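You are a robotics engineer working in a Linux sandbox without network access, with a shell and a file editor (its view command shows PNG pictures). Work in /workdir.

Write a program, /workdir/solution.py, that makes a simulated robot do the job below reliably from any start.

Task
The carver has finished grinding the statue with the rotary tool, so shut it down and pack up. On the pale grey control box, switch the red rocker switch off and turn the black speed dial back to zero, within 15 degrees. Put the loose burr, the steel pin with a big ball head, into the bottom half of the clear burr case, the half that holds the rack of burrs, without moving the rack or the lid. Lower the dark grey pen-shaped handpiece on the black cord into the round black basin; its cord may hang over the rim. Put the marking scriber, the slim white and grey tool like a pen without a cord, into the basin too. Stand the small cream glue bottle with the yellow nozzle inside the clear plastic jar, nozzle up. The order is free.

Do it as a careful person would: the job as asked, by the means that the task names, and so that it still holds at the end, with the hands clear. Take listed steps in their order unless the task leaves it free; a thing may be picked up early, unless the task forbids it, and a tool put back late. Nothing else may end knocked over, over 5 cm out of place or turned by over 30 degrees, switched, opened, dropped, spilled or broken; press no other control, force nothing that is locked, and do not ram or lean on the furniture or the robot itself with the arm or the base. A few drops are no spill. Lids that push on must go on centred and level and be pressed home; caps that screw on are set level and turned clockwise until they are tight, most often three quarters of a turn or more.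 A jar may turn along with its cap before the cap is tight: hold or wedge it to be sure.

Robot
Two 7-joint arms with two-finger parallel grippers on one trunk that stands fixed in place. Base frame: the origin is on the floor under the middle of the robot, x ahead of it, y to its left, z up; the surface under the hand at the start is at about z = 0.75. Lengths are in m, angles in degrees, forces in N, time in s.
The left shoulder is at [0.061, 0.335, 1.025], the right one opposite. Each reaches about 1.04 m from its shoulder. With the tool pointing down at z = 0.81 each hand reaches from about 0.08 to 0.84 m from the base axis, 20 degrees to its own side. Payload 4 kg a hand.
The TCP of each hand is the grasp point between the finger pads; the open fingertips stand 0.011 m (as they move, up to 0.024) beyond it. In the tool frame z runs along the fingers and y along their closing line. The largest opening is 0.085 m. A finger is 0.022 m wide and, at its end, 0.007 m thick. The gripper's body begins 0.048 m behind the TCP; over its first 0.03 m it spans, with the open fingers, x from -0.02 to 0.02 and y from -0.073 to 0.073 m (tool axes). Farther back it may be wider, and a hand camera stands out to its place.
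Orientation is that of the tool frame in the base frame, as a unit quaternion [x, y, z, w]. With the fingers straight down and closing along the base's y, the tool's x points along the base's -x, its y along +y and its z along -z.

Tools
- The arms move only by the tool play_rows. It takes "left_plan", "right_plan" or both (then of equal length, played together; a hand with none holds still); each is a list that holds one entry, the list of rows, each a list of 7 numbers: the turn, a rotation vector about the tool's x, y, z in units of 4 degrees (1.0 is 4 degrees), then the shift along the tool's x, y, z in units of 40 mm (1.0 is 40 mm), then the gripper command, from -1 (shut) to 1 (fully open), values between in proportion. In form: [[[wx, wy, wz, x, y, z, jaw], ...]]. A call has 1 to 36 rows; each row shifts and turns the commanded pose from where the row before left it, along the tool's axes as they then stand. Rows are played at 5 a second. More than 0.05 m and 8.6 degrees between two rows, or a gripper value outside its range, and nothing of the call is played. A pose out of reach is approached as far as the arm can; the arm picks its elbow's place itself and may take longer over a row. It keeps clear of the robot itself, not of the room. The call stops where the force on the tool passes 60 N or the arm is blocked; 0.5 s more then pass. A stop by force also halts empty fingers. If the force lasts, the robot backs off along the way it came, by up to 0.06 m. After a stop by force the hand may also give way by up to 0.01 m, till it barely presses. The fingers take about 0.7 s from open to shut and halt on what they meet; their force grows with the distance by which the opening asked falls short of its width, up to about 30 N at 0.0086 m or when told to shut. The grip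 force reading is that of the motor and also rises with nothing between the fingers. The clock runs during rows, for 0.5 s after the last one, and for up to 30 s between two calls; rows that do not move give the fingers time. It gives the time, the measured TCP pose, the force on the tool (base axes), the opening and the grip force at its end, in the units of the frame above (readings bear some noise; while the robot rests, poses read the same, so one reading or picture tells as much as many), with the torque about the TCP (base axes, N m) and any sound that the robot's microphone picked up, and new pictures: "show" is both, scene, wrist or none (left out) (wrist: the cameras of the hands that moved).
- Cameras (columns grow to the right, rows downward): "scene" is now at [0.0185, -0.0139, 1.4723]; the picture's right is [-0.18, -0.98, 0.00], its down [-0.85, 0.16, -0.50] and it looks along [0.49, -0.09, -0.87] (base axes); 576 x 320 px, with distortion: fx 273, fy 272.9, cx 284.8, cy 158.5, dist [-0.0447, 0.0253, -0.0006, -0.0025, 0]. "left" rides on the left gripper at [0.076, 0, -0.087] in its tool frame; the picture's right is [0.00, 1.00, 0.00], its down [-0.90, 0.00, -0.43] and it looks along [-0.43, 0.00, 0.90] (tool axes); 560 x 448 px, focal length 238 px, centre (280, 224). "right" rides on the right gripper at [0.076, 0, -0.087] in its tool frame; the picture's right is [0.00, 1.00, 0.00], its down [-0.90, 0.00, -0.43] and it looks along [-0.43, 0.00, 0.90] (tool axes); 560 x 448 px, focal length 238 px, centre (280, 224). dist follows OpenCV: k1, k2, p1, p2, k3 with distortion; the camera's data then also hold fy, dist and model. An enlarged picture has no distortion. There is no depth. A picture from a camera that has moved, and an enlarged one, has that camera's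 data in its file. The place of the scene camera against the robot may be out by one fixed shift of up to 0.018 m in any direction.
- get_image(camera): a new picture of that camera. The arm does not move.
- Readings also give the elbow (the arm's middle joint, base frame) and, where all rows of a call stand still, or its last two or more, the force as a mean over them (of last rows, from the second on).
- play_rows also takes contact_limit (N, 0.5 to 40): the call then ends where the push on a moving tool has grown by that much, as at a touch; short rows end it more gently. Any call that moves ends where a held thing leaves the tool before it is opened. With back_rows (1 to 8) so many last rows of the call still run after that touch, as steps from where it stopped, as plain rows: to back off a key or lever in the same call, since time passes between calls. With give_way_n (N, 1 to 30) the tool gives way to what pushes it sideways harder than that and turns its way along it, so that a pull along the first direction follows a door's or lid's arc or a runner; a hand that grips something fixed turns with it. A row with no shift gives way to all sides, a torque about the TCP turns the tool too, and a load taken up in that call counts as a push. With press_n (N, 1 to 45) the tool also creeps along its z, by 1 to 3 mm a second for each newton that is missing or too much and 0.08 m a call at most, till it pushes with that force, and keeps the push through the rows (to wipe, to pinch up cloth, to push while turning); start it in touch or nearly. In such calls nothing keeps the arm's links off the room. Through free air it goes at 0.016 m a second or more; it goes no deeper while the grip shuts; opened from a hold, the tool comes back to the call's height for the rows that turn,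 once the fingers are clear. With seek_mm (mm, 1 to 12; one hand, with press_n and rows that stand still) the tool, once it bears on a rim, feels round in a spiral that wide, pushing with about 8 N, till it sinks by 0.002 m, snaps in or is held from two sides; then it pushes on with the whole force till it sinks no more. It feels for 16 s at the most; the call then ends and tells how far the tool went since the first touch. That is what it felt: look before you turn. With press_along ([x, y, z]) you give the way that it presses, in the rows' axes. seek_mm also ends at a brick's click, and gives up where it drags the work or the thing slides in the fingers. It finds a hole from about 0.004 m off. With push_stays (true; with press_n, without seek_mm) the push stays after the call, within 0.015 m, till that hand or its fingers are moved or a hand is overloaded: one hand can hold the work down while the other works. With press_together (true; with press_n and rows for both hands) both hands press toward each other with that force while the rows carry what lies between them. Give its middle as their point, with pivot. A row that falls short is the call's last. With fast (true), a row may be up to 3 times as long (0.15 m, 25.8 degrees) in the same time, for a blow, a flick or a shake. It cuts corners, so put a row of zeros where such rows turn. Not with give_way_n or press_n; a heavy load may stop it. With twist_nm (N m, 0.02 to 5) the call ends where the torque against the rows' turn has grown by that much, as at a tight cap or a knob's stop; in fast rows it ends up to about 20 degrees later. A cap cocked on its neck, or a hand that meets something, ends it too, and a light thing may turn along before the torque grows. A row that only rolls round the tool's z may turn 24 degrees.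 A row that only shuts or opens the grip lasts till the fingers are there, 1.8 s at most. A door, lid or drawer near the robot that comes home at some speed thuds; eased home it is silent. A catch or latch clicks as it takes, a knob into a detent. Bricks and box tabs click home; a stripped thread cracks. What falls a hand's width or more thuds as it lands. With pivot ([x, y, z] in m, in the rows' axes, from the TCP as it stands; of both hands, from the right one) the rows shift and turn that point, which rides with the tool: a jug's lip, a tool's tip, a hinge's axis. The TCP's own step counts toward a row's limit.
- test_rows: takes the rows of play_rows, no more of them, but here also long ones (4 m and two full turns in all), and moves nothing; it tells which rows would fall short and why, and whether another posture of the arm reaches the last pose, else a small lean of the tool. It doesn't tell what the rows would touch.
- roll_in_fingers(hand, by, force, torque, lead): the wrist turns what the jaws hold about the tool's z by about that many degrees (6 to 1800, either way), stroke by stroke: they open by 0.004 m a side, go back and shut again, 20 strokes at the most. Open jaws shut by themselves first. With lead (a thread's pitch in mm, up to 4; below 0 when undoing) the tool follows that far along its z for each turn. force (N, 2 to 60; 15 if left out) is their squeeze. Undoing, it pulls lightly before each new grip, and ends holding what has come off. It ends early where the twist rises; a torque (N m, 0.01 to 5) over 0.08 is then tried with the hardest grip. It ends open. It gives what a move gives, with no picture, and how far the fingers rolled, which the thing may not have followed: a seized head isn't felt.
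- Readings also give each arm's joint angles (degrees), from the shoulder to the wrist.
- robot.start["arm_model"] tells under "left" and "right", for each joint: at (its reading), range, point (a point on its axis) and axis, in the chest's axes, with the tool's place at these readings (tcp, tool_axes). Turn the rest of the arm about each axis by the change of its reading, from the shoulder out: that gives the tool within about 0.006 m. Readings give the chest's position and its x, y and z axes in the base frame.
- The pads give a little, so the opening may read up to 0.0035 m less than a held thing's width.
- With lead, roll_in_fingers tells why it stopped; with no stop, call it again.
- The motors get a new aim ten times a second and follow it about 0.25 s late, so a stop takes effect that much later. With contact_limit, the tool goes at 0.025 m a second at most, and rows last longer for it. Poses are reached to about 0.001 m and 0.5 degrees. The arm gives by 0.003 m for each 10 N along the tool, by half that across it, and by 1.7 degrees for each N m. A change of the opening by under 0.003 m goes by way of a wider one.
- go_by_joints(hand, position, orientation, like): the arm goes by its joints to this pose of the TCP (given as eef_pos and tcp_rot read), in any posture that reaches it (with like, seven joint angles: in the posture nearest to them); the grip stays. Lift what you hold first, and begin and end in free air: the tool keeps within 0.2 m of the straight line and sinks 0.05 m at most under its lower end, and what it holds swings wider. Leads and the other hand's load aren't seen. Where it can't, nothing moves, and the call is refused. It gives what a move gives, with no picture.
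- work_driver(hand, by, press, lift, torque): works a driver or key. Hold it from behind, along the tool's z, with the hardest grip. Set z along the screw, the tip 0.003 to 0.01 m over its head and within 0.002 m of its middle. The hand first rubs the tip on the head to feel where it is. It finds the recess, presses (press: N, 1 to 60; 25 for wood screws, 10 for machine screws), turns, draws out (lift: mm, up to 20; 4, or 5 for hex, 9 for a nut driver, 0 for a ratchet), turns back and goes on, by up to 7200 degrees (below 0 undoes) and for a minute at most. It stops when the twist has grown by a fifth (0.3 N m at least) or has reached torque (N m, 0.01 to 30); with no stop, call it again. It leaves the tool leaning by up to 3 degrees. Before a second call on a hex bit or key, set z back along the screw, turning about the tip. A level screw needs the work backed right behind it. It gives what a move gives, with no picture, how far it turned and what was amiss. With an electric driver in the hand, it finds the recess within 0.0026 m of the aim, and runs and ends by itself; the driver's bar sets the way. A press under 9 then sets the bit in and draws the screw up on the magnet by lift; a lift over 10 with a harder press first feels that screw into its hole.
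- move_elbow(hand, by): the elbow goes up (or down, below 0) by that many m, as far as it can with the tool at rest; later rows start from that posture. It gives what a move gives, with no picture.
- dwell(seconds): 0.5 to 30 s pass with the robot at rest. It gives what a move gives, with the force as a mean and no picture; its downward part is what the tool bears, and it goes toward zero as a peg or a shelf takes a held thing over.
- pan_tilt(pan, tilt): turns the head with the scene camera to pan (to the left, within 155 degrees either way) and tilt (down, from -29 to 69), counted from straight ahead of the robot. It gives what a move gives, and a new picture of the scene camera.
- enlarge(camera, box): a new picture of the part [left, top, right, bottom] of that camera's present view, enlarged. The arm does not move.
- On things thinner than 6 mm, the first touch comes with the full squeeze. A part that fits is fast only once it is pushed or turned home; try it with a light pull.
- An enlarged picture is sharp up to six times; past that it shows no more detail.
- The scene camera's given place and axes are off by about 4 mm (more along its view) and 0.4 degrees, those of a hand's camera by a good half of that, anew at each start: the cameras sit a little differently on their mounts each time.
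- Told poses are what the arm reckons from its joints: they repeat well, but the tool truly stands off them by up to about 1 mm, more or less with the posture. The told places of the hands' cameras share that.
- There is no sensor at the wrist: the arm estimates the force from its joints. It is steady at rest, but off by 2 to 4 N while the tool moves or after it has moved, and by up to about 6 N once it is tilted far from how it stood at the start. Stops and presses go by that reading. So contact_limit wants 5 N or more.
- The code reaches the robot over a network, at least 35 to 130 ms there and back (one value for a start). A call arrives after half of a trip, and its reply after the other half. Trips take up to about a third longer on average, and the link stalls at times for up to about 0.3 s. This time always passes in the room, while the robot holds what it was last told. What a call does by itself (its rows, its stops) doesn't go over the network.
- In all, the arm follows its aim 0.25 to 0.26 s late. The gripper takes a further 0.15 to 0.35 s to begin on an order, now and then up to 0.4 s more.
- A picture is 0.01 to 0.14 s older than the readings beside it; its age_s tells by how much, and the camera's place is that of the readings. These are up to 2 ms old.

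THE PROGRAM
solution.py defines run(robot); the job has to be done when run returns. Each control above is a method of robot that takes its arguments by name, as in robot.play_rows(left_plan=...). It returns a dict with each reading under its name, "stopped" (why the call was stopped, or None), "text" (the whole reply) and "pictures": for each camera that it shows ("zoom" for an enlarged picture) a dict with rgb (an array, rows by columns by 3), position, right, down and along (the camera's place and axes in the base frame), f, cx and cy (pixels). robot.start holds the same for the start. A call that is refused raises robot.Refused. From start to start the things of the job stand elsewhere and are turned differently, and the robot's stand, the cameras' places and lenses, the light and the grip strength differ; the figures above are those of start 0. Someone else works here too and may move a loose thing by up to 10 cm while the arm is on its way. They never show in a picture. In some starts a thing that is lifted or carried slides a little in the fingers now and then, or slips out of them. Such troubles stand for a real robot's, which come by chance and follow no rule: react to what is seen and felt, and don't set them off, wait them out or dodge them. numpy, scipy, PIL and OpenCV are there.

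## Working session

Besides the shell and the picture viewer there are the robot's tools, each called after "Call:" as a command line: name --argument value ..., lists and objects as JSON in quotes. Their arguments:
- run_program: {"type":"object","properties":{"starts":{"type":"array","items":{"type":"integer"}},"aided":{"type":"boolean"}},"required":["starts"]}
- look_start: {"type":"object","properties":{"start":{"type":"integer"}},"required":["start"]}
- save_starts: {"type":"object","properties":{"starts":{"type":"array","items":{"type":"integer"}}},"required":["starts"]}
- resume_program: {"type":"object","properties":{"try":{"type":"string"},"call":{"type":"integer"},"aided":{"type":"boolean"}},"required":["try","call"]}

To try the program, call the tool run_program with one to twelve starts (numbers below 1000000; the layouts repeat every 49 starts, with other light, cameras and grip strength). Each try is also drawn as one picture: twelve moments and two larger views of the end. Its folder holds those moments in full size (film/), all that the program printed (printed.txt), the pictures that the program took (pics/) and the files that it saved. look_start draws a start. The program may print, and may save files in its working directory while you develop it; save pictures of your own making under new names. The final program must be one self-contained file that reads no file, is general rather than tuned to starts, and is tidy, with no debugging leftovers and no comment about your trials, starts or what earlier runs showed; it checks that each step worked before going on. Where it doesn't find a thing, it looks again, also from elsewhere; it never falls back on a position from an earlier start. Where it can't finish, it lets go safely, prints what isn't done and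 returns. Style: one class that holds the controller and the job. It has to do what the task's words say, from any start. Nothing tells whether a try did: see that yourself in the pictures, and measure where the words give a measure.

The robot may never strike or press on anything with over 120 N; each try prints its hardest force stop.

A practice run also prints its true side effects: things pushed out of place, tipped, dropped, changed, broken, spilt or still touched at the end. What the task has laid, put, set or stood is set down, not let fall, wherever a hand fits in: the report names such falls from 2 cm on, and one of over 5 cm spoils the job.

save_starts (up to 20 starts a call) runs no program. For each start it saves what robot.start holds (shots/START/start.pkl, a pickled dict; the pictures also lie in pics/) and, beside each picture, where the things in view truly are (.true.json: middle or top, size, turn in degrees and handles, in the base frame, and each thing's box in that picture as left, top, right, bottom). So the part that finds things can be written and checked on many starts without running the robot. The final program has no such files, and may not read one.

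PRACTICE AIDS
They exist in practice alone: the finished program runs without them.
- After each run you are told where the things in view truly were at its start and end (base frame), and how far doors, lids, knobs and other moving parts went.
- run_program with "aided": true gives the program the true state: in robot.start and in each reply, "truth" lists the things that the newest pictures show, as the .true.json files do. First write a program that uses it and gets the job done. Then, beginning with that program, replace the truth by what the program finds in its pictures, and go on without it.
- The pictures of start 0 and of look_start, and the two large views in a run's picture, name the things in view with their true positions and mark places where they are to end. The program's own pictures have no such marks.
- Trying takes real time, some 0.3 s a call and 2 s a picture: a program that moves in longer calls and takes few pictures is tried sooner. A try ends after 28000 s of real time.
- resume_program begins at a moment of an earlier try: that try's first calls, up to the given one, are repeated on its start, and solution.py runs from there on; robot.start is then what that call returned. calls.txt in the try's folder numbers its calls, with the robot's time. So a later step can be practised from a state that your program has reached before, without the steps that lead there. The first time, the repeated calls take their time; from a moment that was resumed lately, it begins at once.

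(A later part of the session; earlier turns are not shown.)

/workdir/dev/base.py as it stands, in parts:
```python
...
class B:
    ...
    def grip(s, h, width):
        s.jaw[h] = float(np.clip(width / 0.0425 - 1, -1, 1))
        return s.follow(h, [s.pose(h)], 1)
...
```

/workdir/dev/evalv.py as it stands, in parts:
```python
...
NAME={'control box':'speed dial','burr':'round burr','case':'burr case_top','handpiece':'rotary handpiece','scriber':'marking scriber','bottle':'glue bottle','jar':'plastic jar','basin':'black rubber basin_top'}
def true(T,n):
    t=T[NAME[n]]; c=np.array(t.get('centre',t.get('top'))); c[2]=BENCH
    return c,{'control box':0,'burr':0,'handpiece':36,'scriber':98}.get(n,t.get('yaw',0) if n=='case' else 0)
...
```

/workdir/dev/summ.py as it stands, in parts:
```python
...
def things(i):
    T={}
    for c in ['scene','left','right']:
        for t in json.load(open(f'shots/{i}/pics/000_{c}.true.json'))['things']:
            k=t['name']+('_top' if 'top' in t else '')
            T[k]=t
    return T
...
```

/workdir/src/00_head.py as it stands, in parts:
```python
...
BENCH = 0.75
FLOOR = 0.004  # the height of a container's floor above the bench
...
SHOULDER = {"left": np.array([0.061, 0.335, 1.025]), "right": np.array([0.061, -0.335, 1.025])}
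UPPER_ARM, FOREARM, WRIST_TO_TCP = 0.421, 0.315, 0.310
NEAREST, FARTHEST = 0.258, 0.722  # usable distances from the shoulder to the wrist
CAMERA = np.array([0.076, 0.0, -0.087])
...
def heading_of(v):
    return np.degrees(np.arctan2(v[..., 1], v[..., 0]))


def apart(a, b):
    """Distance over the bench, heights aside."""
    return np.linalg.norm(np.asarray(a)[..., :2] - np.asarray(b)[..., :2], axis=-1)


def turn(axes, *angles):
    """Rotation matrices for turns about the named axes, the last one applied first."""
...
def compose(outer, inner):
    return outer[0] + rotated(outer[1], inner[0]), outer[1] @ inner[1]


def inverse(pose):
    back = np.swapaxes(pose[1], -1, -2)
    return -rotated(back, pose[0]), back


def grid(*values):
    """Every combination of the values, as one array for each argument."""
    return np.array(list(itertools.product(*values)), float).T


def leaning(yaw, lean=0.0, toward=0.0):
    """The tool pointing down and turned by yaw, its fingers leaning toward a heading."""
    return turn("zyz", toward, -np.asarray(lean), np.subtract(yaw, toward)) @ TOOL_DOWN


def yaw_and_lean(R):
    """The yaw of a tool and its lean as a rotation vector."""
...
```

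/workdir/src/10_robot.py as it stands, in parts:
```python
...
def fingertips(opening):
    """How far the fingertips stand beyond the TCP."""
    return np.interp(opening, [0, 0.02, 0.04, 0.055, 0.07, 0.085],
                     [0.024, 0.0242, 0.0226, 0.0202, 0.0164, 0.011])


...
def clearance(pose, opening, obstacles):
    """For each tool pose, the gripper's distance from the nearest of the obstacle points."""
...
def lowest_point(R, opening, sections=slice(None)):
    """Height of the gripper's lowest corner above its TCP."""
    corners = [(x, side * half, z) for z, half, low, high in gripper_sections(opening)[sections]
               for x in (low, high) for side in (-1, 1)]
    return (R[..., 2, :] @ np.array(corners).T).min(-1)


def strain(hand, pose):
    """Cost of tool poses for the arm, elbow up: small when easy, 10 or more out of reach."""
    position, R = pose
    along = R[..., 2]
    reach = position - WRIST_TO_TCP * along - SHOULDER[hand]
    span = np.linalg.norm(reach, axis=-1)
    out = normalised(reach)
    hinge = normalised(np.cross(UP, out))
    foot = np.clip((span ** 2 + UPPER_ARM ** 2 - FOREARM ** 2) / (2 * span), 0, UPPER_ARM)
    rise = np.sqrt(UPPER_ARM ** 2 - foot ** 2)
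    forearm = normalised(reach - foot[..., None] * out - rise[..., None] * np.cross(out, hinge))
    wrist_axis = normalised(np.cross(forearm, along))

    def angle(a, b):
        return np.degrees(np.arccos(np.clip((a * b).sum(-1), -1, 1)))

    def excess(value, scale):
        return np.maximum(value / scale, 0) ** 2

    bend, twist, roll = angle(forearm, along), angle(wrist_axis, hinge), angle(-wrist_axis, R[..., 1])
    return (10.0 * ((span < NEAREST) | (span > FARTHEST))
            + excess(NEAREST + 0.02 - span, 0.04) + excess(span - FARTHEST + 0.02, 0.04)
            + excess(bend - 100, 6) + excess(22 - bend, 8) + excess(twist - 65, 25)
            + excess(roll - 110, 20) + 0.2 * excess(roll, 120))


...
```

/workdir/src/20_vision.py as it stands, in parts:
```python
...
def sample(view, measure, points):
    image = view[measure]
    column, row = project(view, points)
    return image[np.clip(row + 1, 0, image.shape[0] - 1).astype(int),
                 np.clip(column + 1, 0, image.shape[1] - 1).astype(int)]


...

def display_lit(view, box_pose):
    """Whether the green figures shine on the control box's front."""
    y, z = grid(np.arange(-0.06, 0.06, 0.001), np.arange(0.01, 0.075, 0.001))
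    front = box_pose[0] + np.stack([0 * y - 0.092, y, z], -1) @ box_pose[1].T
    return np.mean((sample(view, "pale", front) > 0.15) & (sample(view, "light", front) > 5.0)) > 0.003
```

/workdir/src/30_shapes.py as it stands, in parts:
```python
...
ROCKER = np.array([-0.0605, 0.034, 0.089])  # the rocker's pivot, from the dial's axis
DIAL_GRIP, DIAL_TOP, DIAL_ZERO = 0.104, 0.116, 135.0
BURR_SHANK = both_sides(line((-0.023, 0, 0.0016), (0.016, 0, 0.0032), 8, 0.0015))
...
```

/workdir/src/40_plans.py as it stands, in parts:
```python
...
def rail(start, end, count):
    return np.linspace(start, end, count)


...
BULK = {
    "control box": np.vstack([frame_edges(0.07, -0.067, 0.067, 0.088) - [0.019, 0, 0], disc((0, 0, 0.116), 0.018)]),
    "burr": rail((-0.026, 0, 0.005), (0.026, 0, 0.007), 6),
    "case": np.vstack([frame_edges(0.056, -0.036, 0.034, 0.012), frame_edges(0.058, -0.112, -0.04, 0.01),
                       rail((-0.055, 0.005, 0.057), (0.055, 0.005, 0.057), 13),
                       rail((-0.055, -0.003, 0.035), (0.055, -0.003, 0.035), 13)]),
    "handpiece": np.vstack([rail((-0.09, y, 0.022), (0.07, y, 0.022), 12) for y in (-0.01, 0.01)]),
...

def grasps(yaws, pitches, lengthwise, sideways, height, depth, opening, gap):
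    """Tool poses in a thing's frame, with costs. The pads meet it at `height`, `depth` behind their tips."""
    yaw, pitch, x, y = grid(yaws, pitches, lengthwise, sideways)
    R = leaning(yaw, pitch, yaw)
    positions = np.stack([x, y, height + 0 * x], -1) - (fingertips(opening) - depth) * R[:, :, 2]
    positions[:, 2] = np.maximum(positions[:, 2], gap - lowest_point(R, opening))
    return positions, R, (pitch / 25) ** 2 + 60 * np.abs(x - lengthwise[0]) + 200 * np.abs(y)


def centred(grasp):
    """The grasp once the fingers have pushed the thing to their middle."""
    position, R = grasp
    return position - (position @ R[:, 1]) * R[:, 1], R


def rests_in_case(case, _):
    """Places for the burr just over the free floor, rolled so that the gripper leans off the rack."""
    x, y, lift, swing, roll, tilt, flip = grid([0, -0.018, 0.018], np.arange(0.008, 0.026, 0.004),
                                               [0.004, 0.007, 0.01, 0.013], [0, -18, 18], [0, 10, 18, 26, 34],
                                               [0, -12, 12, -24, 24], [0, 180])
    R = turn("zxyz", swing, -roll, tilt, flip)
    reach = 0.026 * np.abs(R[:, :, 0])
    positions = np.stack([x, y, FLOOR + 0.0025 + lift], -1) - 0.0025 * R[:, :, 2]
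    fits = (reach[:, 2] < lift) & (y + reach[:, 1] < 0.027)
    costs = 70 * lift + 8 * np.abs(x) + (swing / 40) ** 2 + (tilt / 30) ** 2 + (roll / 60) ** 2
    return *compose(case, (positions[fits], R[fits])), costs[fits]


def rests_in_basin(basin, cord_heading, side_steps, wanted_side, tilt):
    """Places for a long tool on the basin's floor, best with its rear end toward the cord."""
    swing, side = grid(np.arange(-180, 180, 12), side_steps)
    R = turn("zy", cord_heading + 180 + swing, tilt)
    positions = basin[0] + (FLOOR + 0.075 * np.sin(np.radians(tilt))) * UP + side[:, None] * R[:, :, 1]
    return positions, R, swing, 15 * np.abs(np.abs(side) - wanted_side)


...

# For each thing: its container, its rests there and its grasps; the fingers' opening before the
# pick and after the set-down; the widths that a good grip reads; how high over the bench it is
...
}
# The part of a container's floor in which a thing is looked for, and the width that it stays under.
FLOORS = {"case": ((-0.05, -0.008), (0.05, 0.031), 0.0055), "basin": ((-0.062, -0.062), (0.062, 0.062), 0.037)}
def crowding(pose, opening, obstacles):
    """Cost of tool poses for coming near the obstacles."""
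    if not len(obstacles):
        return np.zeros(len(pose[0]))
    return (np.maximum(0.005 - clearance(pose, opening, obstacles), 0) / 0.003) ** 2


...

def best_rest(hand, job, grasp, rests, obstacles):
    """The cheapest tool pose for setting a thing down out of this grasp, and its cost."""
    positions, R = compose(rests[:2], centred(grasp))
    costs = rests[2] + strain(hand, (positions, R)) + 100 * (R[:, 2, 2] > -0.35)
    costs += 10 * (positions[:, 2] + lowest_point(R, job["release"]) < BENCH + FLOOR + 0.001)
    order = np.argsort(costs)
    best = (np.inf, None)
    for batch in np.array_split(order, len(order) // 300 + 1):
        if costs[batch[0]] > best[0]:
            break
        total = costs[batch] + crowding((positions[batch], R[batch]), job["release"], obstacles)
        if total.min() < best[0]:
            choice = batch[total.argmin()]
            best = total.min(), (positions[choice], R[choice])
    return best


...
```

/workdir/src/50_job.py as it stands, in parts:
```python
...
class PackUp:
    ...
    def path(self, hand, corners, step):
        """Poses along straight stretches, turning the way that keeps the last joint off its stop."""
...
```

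```bash
cd /workdir; cp -r src src_011; python3 - <<'E'
import re
def sub(f,a,b,n=1):
    s=open(f).read(); assert s.count(a)>=1,(f,a); 
    assert n!=1 or s.count(a)==1,(f,a,s.count(a))
    open(f,'w').write(s.replace(a,b))
f='src/00_head.py'
sub(f,'''UPPER_ARM, FOREARM''','''COLUMNS = np.array([[-0.08, 0.0, 1.0], *SHOULDER.values()])  # the head's post and the arms' upright bases
UPPER_ARM, FOREARM''')
f='src/10_robot.py'
sub(f,'''    reach = position - WRIST_TO_TCP * along - SHOULDER[hand]
    span =''','''    wrist = position - WRIST_TO_TCP * along
    room = np.min([apart(part, column) for part in (wrist, position + R @ CAMERA) for column in COLUMNS], 0)
    reach = wrist - SHOULDER[hand]
    span =''')
sub(f,'''    return (10.0 * ((span < NEAREST) | (span > FARTHEST))
''','''    return (10.0 * ((span < NEAREST) | (span > FARTHEST) | (room < 0.135)) + excess(0.18 - room, 0.03)
''')
f='src/20_vision.py'
sub(f,'''def display_lit(view, box_pose):
    """Whether the green figures shine on the control box's front."""
    y, z = grid(np.arange(-0.06, 0.06, 0.001), np.arange(0.01, 0.075, 0.001))
    front = box_pose[0] + np.stack([0 * y - 0.092, y, z], -1) @ box_pose[1].T
    return np.mean((sample(view, "pale", front) > 0.15) & (sample(view, "light", front) > 5.0)) > 0.003
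''','''def display_is_dark(view, panel):
    """Whether the points of the control box's front panel are in view, with no green figures shining."""
    green, light = sample(view, "pale", panel), sample(view, "light", panel)
    return np.isnan(light).mean() < 0.05 and np.mean((green > 0.2) & (light > np.nanmedian(light) + 0.7)) < 0.003
''')
f='src/30_shapes.py'
sub(f,'''DIAL_GRIP, DIAL_TOP''','''PANEL = grid([-0.092], np.arange(-0.055, 0.055, 0.001), np.arange(0.02, 0.075, 0.001)).T
DIAL_GRIP, DIAL_TOP''')
f='src/40_plans.py'
sub(f,'''                       rail((-0.055, -0.003, 0.035), (0.055, -0.003, 0.035), 13)]),''','''                       rail((-0.055, -0.003, 0.035), (0.055, -0.003, 0.035), 13),
                       rail((-0.055, -0.017, 0.022), (0.055, -0.017, 0.022), 13)]),''')
s=open(f).read()
a=s.index('def grasps('); b=s.index('def centred(')
s=s[:a]+'''def grip(yaws, pitches, lengthwise, sideways, height, depth, gap, openings, widths, price=0.0):
    """One way to hold a thing: tool poses in its frame, with costs.

    The pads meet it at `height`, `depth` behind their tips, and stay `gap` over the bench. With them
    go the fingers' openings before the pick and after the set-down, and the widths that a good hold reads."""
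    yaw, pitch, x, y = grid(yaws, pitches, lengthwise, sideways)
    R = leaning(yaw, pitch, yaw)
    positions = np.stack([x, y, height + 0 * x], -1) - (fingertips(openings[0]) - depth) * R[:, :, 2]
    positions[:, 2] = np.maximum(positions[:, 2], gap - lowest_point(R, openings[0]))
    costs = price + (pitch / 25) ** 2 + 60 * np.abs(x - lengthwise[0]) + 200 * np.abs(y)
    return {"grasps": (positions, R), "costs": costs, "opening": openings[0], "release": openings[1], "widths": widths}


'''+s[b:]
a=s.index('def rests_in_case('); b=s.index('def rests_in_basin(')
s=s[:a]+'''def rests_in_case(case, _):
    """Places for the burr on or just over the free floor, rolled so that the gripper leans off the rack."""
    x, y, lift, swing, roll, tilt, flip = grid([0, -0.014, 0.014], np.arange(0.008, 0.026, 0.003),
                                               [0.002, 0.006, 0.01, 0.014], [0, -15, 15], [0, 8, 16, 25, 34],
                                               [0, -10, 10, -18, 18, -26, 26], [0, 180])
    R = turn("zxyz", swing, -roll, tilt, flip)
    reach = 0.026 * np.abs(R[:, :, 0])
    positions = np.stack([x, y, FLOOR + 0.0025 + lift], -1) - 0.0025 * R[:, :, 2]
    fits = (reach[:, 2] < lift) & (y + reach[:, 1] < 0.027)
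    costs = 70 * lift + 8 * np.abs(x) + (swing / 40) ** 2 + (tilt / 30) ** 2 + (roll / 60) ** 2
    return *compose(case, (positions[fits], R[fits])), costs[fits]


'''+s[b:]
a=s.index('# For each thing: its container'); b=s.index("# The part of a container's floor")
s=s[:a]+'''# For each thing: its container, its rests there and its grips; how high over the bench it is carried;
# how far short a set-down may end; the area that it covers at least; points along it.
PITCHES = [0, -12, 12, -24, 24, -34, 34]
CHORES = {
    "burr": dict(
        target="case", rests=rests_in_case, carry=0.085, leeway=0.005, covers=0.00006,
        grips=[grip([90, 270], [0], [0], [0, -0.004, 0.004, -0.008, 0.008], 0, 0, 0, (0.066, 0.058), (0.046, 0.056)),
               grip([0, 180], PITCHES[:5], [-0.002, 0.005, -0.011, -0.018], [0, -0.003, 0.003], 0, 0, 0,
                    (0.014, 0.007), (0.0012, 0.0075), price=2)]),
    "scriber": dict(
        target="basin", rests=rests_for_scriber, carry=0.112, leeway=0.03, covers=0.0008,
        grips=[grip([0, 180], PITCHES, [-0.032], [0, -0.007, 0.007], 0.0095, 0.007, 0.003, (0.045, 0.03), (0.008, 0.023))],
        body=rail((-0.07, 0, 0.01), (0.06, 0, 0.01), 8)),
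    "handpiece": dict(
        target="basin", rests=rests_for_handpiece, carry=0.112, leeway=0.03, covers=0.0008,
        grips=[grip([0, 180], PITCHES, [-0.034], [0, -0.007, 0.007], 0.0135, 0.008, 0.004, (0.055, 0.042), (0.02, 0.033))],
        body=rail((-0.07, 0, 0.014), (0.06, 0, 0.014), 8)),
    "bottle": dict(
        target="jar", rests=rests_in_jar, carry=0.12, leeway=0.016,
        grips=[grip(range(0, 360, 15), [0, -9, 9, -18, 18, -27, 27], [0], [0], 0.054, 0, 0, (0.04, 0.026), (0.015, 0.024))]),
    "fallen bottle": dict(
        target="fallen bottle", rests=rests_on_bench, carry=0.11, leeway=0.016,
        grips=[grip([0, 180], [0, -25, 25, -40, 40], [-0.03], [0], 0.0175, 0.01, 0.003, (0.06, 0.055), (0.027, 0.04))],
        body=rail((-0.05, 0, 0.0175), (0.03, 0, 0.0175), 4)),
}
'''+s[b:]
a=s.index('def best_rest(')
s=s[:a]+'''def best_rest(hand, hold, grasp, rests, obstacles):
    """The cheapest tool pose for setting a thing down out of this grasp, and its cost."""
    positions, R = compose(rests[:2], centred(grasp))
    costs = rests[2] + strain(hand, (positions, R)) + 100 * (R[:, 2, 2] > -0.35)
    costs += 10 * (positions[:, 2] + lowest_point(R, hold["release"]) < BENCH + FLOOR + 0.001)
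    order = np.argsort(costs)
    best = (np.inf, None)
    for batch in np.array_split(order, len(order) // 300 + 1):
        if costs[batch[0]] > best[0]:
            break
        total = costs[batch] + crowding((positions[batch], R[batch]), hold["release"], obstacles)
        if total.min() < best[0]:
            choice = batch[total.argmin()]
            best = total.min(), (positions[choice], R[choice])
    return best


def best_grasp(hand, hold, place, rests, obstacles, refused, bound):
    """The grasp (in the thing's frame) that is cheapest for both the pick and the set-down, and its cost."""
    positions, R = hold["grasps"]
    tools = compose(place, (positions, R))
    costs = hold["costs"] + strain(hand, tools) + crowding(tools, hold["opening"], obstacles)
    for position, turned in refused:
        costs += (np.linalg.norm(R - turned, axis=(1, 2)) < 0.5) * (2 + 2 * (apart(positions, position) < 0.003))
    best = (bound, None)
    for i in np.argsort(costs):
        if costs[i] > best[0]:
            break
        total = costs[i] + best_rest(hand, hold, (positions[i], R[i]), rests, obstacles)[0]
        if total < best[0]:
            best = total, (positions[i], R[i])
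    return best
'''
open(f,'w').write(s)
E
cat > dev/t8.py <<'E'
exec(open('/workdir/dev/evalv.py').read())
exec(open('/workdir/src/40_plans.py').read())
os=__import__('os'); os.chdir('/workdir')
from summ import things
name=sys.argv[1]
for i in range(49):
    T=things(i); P={}
    for n in BULK:
        if NAME.get(n) in T: c,h=true(T,n); P[n]=(c,turn('z',h))
    if name=='fallen bottle': P[name]=(P.pop('bottle')[0],turn('z',i*37))
    job=CHORES[name]
    if name not in P or job['target'] not in P: print(i,'missing'); continue
    obs=np.vstack([p[0]+BULK[n]@p[1].T for n,p in P.items() if n!=name])
    rests=job['rests'](P[job['target']],heading_of(P['control box'][0]-P['basin'][0]))
    t=time.time(); out=[]; bound=20
    for hand in (['right','left'] if name=='burr' else ['left']):
      for k,hold in enumerate(job['grips']):
        c,g=best_grasp(hand,hold,P[name],rests,obs,[],bound)
        if g is None: continue
        bound=c
        cr,tool=best_rest(hand,hold,g,rests,obs); G=compose(P[name],g)
        f=lambda p:f"y{yaw_and_lean(p[1])[0]:.0f} l{np.degrees(np.linalg.norm(yaw_and_lean(p[1])[1])):.0f} s{strain(hand,p):.1f} c{clearance((p[0][None],p[1][None]),hold['release'],obs)[0]*1000:.0f}"
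        loc=compose(inverse(P[job['target']]),compose(tool,inverse(g)))
        out.append(f"{hand[0]}{k} {c:.1f} rest {f(tool)} at {np.round(loc[0]*1000).astype(int)}")
    p=P[job['target']]
    print(i,f"{time.time()-t:.1f}s",f"({p[0][0]:.2f},{p[0][1]:.2f}) h{heading_of(p[1][:,0]):.0f}",' | '.join(out))
E
python3 dev/t8.py burr
```

```text
0 1.7s (0.30,-0.29) h-4 r1 3.7 rest y176 l25 s0.1 c3 at [ 0 22 18]
1 0.0s (0.27,-0.25) h-66 r0 0.9 rest y-156 l8 s0.0 c4 at [ 0 17 10]
2 0.1s (0.34,-0.24) h84 r0 1.8 rest y173 l13 s0.3 c4 at [ 0 20 18]
3 0.0s (0.40,-0.21) h-76 r0 0.6 rest y-166 l8 s0.0 c4 at [ 0 17 10]
4 0.0s (0.22,-0.19) h-85 r0 0.9 rest y-175 l16 s0.0 c7 at [ 0 13 10]
5 0.0s (0.29,-0.24) h-5 r0 0.6 rest y-95 l16 s0.0 c7 at [ 0 13 10]
6 0.0s (0.27,-0.19) h8 r0 0.8 rest y-82 l16 s0.0 c6 at [ 0 13 10]
7 0.0s (0.33,-0.18) h-57 r0 0.6 rest y-147 l8 s0.0 c4 at [ 0 17 10]
8 0.0s (0.34,-0.24) h-85 r0 0.9 rest y-175 l8 s0.0 c4 at [ 0 17 10]
9 0.4s (0.30,-0.19) h129 r0 2.4 rest y-141 l0 s1.2 c4 at [ 0 23 18]
10 5.1s (0.34,-0.20) h-44 r0 3.9 rest y-134 l16 s0.0 c8 at [ 0 22 10] | r1 3.7 rest y136 l25 s0.1 c3 at [ 0 22 18] | l0 3.7 rest y46 l16 s0.1 c5 at [ 0 19 10] | l1 3.6 rest y136 l25 s0.0 c3 at [ 0 22 18]
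11 0.4s (0.31,-0.20) h123 r0 2.6 rest y-147 l0 s1.1 c4 at [ 0 23 18]
12 0.0s (0.25,-0.18) h-30 r0 0.9 rest y-120 l8 s0.0 c4 at [ 0 17 10]
13 0.0s (0.28,-0.14) h6 r0 0.9 rest y-84 l8 s0.0 c4 at [ 0 17 10]
14 0.0s (0.30,-0.22) h-104 r0 0.8 rest y166 l8 s0.0 c4 at [ 0 17 10]
15 2.2s (0.25,-0.27) h27 r0 15.7 rest y-63 l34 s0.2 c6 at [ 0 22 10] | r1 3.8 rest y-154 l34 s0.1 c5 at [ 0 16 18]
16 0.6s (0.27,-0.22) h146 r0 3.2 rest y-124 l10 s0.1 c1 at [-14  20  18] | l0 1.2 rest y56 l8 s0.3 c4 at [-14  17  14]
17 1.2s (0.26,-0.22) h99 r0 4.4 rest y-171 l18 s0.1 c1 at [-1 17 18] | r1 4.4 rest y-88 l38 s0.1 c3 at [13 22 18]
18 0.0s (0.34,-0.28) h-95 r0 0.6 rest y175 l8 s0.0 c4 at [ 0 17 10]
19 0.0s (0.31,-0.26) h20 r0 0.6 rest y-70 l16 s0.0 c5 at [ 0 16 10]
20 0.0s (0.34,-0.15) h-30 r0 0.9 rest y-120 l8 s0.0 c4 at [ 0 17 10]
21 2.2s (0.27,-0.21) h108 r0 4.6 rest y-162 l18 s0.1 c1 at [-1 17 18]
22 0.1s (0.25,-0.13) h172 r0 1.7 rest y83 l13 s0.2 c4 at [ 0 20 18] | l0 0.5 rest y82 l8 s0.0 c4 at [ 0 17 10]
23 0.0s (0.39,-0.25) h-165 r0 0.6 rest y105 l16 s0.0 c5 at [ 0 16 10]
24 0.0s (0.41,-0.26) h178 r0 0.6 rest y88 l16 s0.0 c5 at [ 0 16 10]
25 1.1s (0.27,-0.26) h26 r0 15.6 rest y-64 l25 s0.2 c6 at [ 0 19 10] | r1 4.1 rest y-154 l25 s0.1 c4 at [ 0 19 18]
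26 0.1s (0.26,-0.17) h177 r0 1.7 rest y88 l13 s0.1 c4 at [ 0 20 18]
27 0.1s (0.25,-0.11) h-120 r0 0.9 rest y150 l16 s0.0 c5 at [ 0 16 10] | l0 0.5 rest y150 l8 s0.0 c4 at [ 0 17 10]
28 0.0s (0.39,-0.27) h-128 r0 0.8 rest y142 l8 s0.0 c4 at [ 0 17 10]
29 0.3s (0.27,-0.29) h162 r0 2.7 rest y90 l35 s0.0 c2 at [ 1 16 18]
30 0.1s (0.30,-0.21) h85 r0 1.9 rest y-6 l13 s0.3 c4 at [ 0 20 18]
31 0.1s (0.30,-0.27) h170 r0 1.3 rest y81 l19 s0.0 c7 at [ 0 16 18]
32 0.0s (0.35,-0.26) h-11 r0 1.6 rest y-101 l8 s0.0 c5 at [ 0 14 10]
33 0.1s (0.36,-0.12) h122 r0 1.4 rest y-148 l0 s0.0 c4 at [ 0 23 18] | l0 0.6 rest y32 l16 s0.1 c5 at [ 0 16 10]
34 2.2s (0.39,-0.27) h-30 r0 5.0 rest y-120 l8 s0.0 c5 at [ 0 14 10] | r1 3.6 rest y150 l25 s0.1 c3 at [ 0 22 18]
35 0.1s (0.32,-0.15) h-100 r0 0.8 rest y170 l8 s0.0 c4 at [ 0 17 10] | l0 0.5 rest y170 l8 s0.0 c4 at [ 0 17 10]
36 0.1s (0.28,-0.17) h14 r0 0.8 rest y-76 l8 s0.0 c4 at [ 0 17 10] | l0 0.5 rest y104 l8 s0.0 c4 at [ 0 17 10]
37 0.4s (0.35,-0.30) h99 r0 2.5 rest y-171 l0 s1.1 c4 at [ 0 23 18]
38 2.6s (0.29,-0.23) h110 r0 4.6 rest y-160 l18 s0.2 c1 at [-1 17 18]
39 1.7s (0.32,-0.25) h105 r0 3.5 rest y-165 l10 s0.3 c1 at [14 20 18]
40 0.1s (0.33,-0.22) h77 r0 1.3 rest y-14 l19 s0.1 c5 at [ 0 13 18]
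41 0.1s (0.41,-0.21) h129 r0 1.2 rest y-141 l0 s0.0 c4 at [ 0 23 18]
42 0.0s (0.29,-0.19) h-99 r0 0.9 rest y171 l8 s0.0 c4 at [ 0 17 10]
43 0.0s (0.30,-0.23) h-76 r0 0.9 rest y-166 l8 s0.0 c4 at [ 0 17 10]
44 0.0s (0.38,-0.16) h-46 r0 0.9 rest y-136 l8 s0.0 c4 at [ 0 17 10]
45 2.2s (0.24,-0.19) h108 r0 4.5 rest y-162 l18 s0.1 c1 at [-1 17 18]
46 0.1s (0.33,-0.16) h113 r0 1.5 rest y-157 l0 s0.3 c4 at [ 0 23 18]
47 0.1s (0.23,-0.16) h-107 r0 0.8 rest y163 l16 s0.0 c7 at [ 0 13 10] | l0 0.5 rest y163 l8 s0.0 c4 at [ 0 17 10]
48 0.1s (0.34,-0.20) h-164 r0 0.9 rest y106 l16 s0.0 c5 at [ 0 16 10] | l0 0.5 rest y106 l8 s0.0 c4 at [ 0 17 10]
```

```bash
cd /workdir; cat > dev/sub.py <<'E'
def sub(f,a,b):
    f='/workdir/src/'+f; s=open(f).read(); assert s.count(a)==1,(f,a,s.count(a))
    open(f,'w').write(s.replace(a,b))
def between(f,a,b,new):
    f='/workdir/src/'+f; s=open(f).read(); assert s.count(a)==1,(f,a,s.count(a)); i=s.index(a); j=s.index(b,i) if b else len(s)
    open(f,'w').write(s[:i]+new+s[j:])
E
python3 - <<'E'
import sys; sys.path.insert(0,'/workdir/dev')
from sub import *
f='40_plans.py'
between(f,'    x, y, lift, swing, roll, tilt, flip = grid(','    reach = 0.026','''    x, y, lift, roll, tilt, flip = grid([0, -0.014, 0.014], np.arange(0.008, 0.027, 0.002), np.arange(1, 7) * 0.003,
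                                        [0, 5, 10, 16, 25, 34], [0, -10, 10, -17, 17, -23, 23, -29, 29], [0, 180])
    R = turn("xyz", -roll, tilt, flip)
''')
between(f,'    reach = 0.026','def rests_in_basin','''    positions = np.stack([x, y, FLOOR + 0.0025 + lift], -1) - 0.0025 * R[:, :, 2]
    fits = 0.026 * np.abs(R[:, 2, 0]) < lift
    costs = 70 * lift + 8 * np.abs(x) + (tilt / 30) ** 2 + (roll / 60) ** 2
    return *compose(case, (positions[fits], R[fits])), costs[fits]


''')
sub(f,"0, 0, 0, (0.066, 0.058)","0, 0, 0.003, (0.066, 0.058)")
sub(f,"obstacles), 0) / 0.003) ** 2","obstacles), 0) / 0.002) ** 2")
sub('00_head.py',"NEAREST, FARTHEST = 0.258","NEAREST, FARTHEST = 0.254")
E
python3 dev/t8.py burr | awk '{print substr($0,1,170)}'
```

```text
0 1.4s (0.30,-0.29) h-4 r1 3.5 rest y176 l25 s0.1 c4 at [ 0 21 19]
1 0.0s (0.27,-0.25) h-66 r0 0.6 rest y-156 l10 s0.0 c6 at [ 0 16  7]
2 0.1s (0.34,-0.24) h84 r0 1.4 rest y-7 l14 s0.4 c5 at [ 0 18 13]
3 0.0s (0.40,-0.21) h-76 r0 0.3 rest y-166 l10 s0.0 c6 at [ 0 16  7]
4 0.0s (0.22,-0.19) h-85 r0 0.6 rest y-175 l10 s0.0 c6 at [ 0 16  7]
5 0.0s (0.29,-0.24) h-5 r0 0.3 rest y-95 l10 s0.0 c6 at [ 0 16  7]
6 0.0s (0.27,-0.19) h8 r0 0.5 rest y-82 l10 s0.0 c6 at [ 0 16  7]
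7 0.0s (0.33,-0.18) h-57 r0 0.3 rest y-147 l10 s0.0 c6 at [ 0 16  7]
8 0.0s (0.34,-0.24) h-85 r0 0.6 rest y-175 l10 s0.0 c6 at [ 0 16  7]
9 0.2s (0.30,-0.19) h129 r0 1.6 rest y-141 l10 s0.0 c5 at [-14  24  22]
10 4.2s (0.34,-0.20) h-44 r0 4.9 rest y-134 l10 s0.0 c6 at [ 0 20  7] | r1 3.5 rest y136 l25 s0.1 c4 at [ 0 21 19] | l1 3.4 rest y136 l25 s0.0 c4 at [ 0 21 19]
11 0.2s (0.31,-0.20) h123 r0 1.9 rest y-147 l10 s0.0 c5 at [-14  24  22]
12 0.0s (0.25,-0.18) h-30 r0 0.6 rest y-120 l10 s0.0 c6 at [ 0 16  7]
13 0.0s (0.28,-0.14) h6 r0 0.6 rest y-84 l10 s0.0 c6 at [ 0 16  7]
14 0.0s (0.30,-0.22) h-104 r0 0.5 rest y166 l10 s0.0 c6 at [ 0 16  7]
15 1.9s (0.25,-0.27) h27 r1 3.6 rest y-156 l28 s0.0 c4 at [ 0 21 19]
16 0.2s (0.27,-0.22) h146 r0 1.8 rest y-124 l10 s0.1 c5 at [-14  24  22] | l0 1.1 rest y57 l14 s0.3 c5 at [ 0 18 13]
17 0.3s (0.26,-0.22) h99 r0 2.4 rest y-172 l18 s0.2 c4 at [13 20 22]
18 0.0s (0.34,-0.28) h-95 r0 0.3 rest y175 l10 s0.0 c6 at [ 0 16  7]
19 0.0s (0.31,-0.26) h20 r0 0.4 rest y-70 l16 s0.0 c5 at [ 0 15  7]
20 0.0s (0.34,-0.15) h-30 r0 0.6 rest y-120 l10 s0.0 c6 at [ 0 16  7]
21 0.3s (0.27,-0.21) h108 r0 2.6 rest y-162 l10 s0.4 c4 at [14 22 22]
22 0.1s (0.25,-0.13) h172 r0 1.3 rest y83 l14 s0.2 c5 at [ 0 18 13] | l0 0.3 rest y82 l10 s0.0 c6 at [ 0 16  7]
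23 0.1s (0.39,-0.25) h-165 r0 0.4 rest y105 l10 s0.0 c6 at [ 0 16  7]
24 0.0s (0.41,-0.26) h178 r0 0.4 rest y88 l10 s0.1 c6 at [ 0 16  7]
25 0.7s (0.27,-0.26) h26 r1 3.9 rest y-154 l25 s0.1 c4 at [ 0 21 19]
26 0.1s (0.26,-0.17) h177 r0 1.2 rest y88 l14 s0.1 c5 at [ 0 18 13]
27 0.1s (0.25,-0.11) h-120 r0 0.5 rest y150 l10 s0.0 c6 at [ 0 16  7] | l0 0.3 rest y150 l10 s0.0 c6 at [ 0 16  7]
28 0.0s (0.39,-0.27) h-128 r0 0.5 rest y142 l10 s0.0 c6 at [ 0 16  7]
29 0.1s (0.27,-0.29) h162 r0 1.8 rest y73 l14 s0.1 c5 at [-14  18  19]
30 0.1s (0.30,-0.21) h85 r0 1.5 rest y-6 l14 s0.4 c5 at [ 0 18 13]
31 0.1s (0.30,-0.27) h170 r0 0.9 rest y81 l14 s0.1 c5 at [ 0 18 13]
32 0.0s (0.35,-0.26) h-11 r0 1.3 rest y-101 l10 s0.0 c5 at [ 0 12  7]
33 0.1s (0.36,-0.12) h122 r0 1.1 rest y-148 l0 s0.0 c5 at [ 0 24 16] | l0 0.3 rest y32 l10 s0.1 c6 at [ 0 16  7]
34 2.2s (0.39,-0.27) h-30 r0 6.6 rest y-120 l10 s0.0 c5 at [ 0 12  7] | r1 3.4 rest y150 l25 s0.1 c4 at [ 0 21 19]
35 0.1s (0.32,-0.15) h-100 r0 0.5 rest y170 l10 s0.0 c6 at [ 0 16  7] | l0 0.3 rest y170 l10 s0.0 c6 at [ 0 16  7]
36 0.1s (0.28,-0.17) h14 r0 0.5 rest y-76 l10 s0.0 c6 at [ 0 16  7] | l0 0.3 rest y104 l10 s0.0 c6 at [ 0 16  7]
37 0.2s (0.35,-0.30) h99 r0 1.8 rest y-171 l10 s0.0 c5 at [-14  24  22]
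38 0.5s (0.29,-0.23) h110 r0 2.7 rest y-160 l10 s0.5 c4 at [14 22 22]
39 0.2s (0.32,-0.25) h105 r0 2.0 rest y-165 l10 s0.1 c5 at [14 24 22]
40 0.1s (0.33,-0.22) h77 r0 1.0 rest y-14 l19 s0.1 c7 at [ 0 15 13]
41 0.1s (0.41,-0.21) h129 r0 0.9 rest y-141 l0 s0.0 c5 at [ 0 24 16]
42 0.0s (0.29,-0.19) h-99 r0 0.6 rest y171 l10 s0.0 c6 at [ 0 16  7]
43 0.0s (0.30,-0.23) h-76 r0 0.6 rest y-166 l10 s0.0 c6 at [ 0 16  7]
44 0.0s (0.38,-0.16) h-46 r0 0.6 rest y-136 l10 s0.0 c6 at [ 0 16  7]
45 0.3s (0.24,-0.19) h108 r0 2.5 rest y-163 l18 s0.2 c4 at [13 20 22]
46 0.1s (0.33,-0.16) h113 r0 1.3 rest y-157 l0 s0.3 c5 at [ 0 24 16]
47 0.1s (0.23,-0.16) h-107 r0 0.5 rest y163 l10 s0.0 c6 at [ 0 16  7] | l0 0.3 rest y163 l10 s0.0 c6 at [ 0 16  7]
48 0.1s (0.34,-0.20) h-164 r0 0.6 rest y106 l16 s0.0 c5 at [ 0 15  7] | l0 0.3 rest y106 l10 s0.0 c6 at [ 0 16  7]
```

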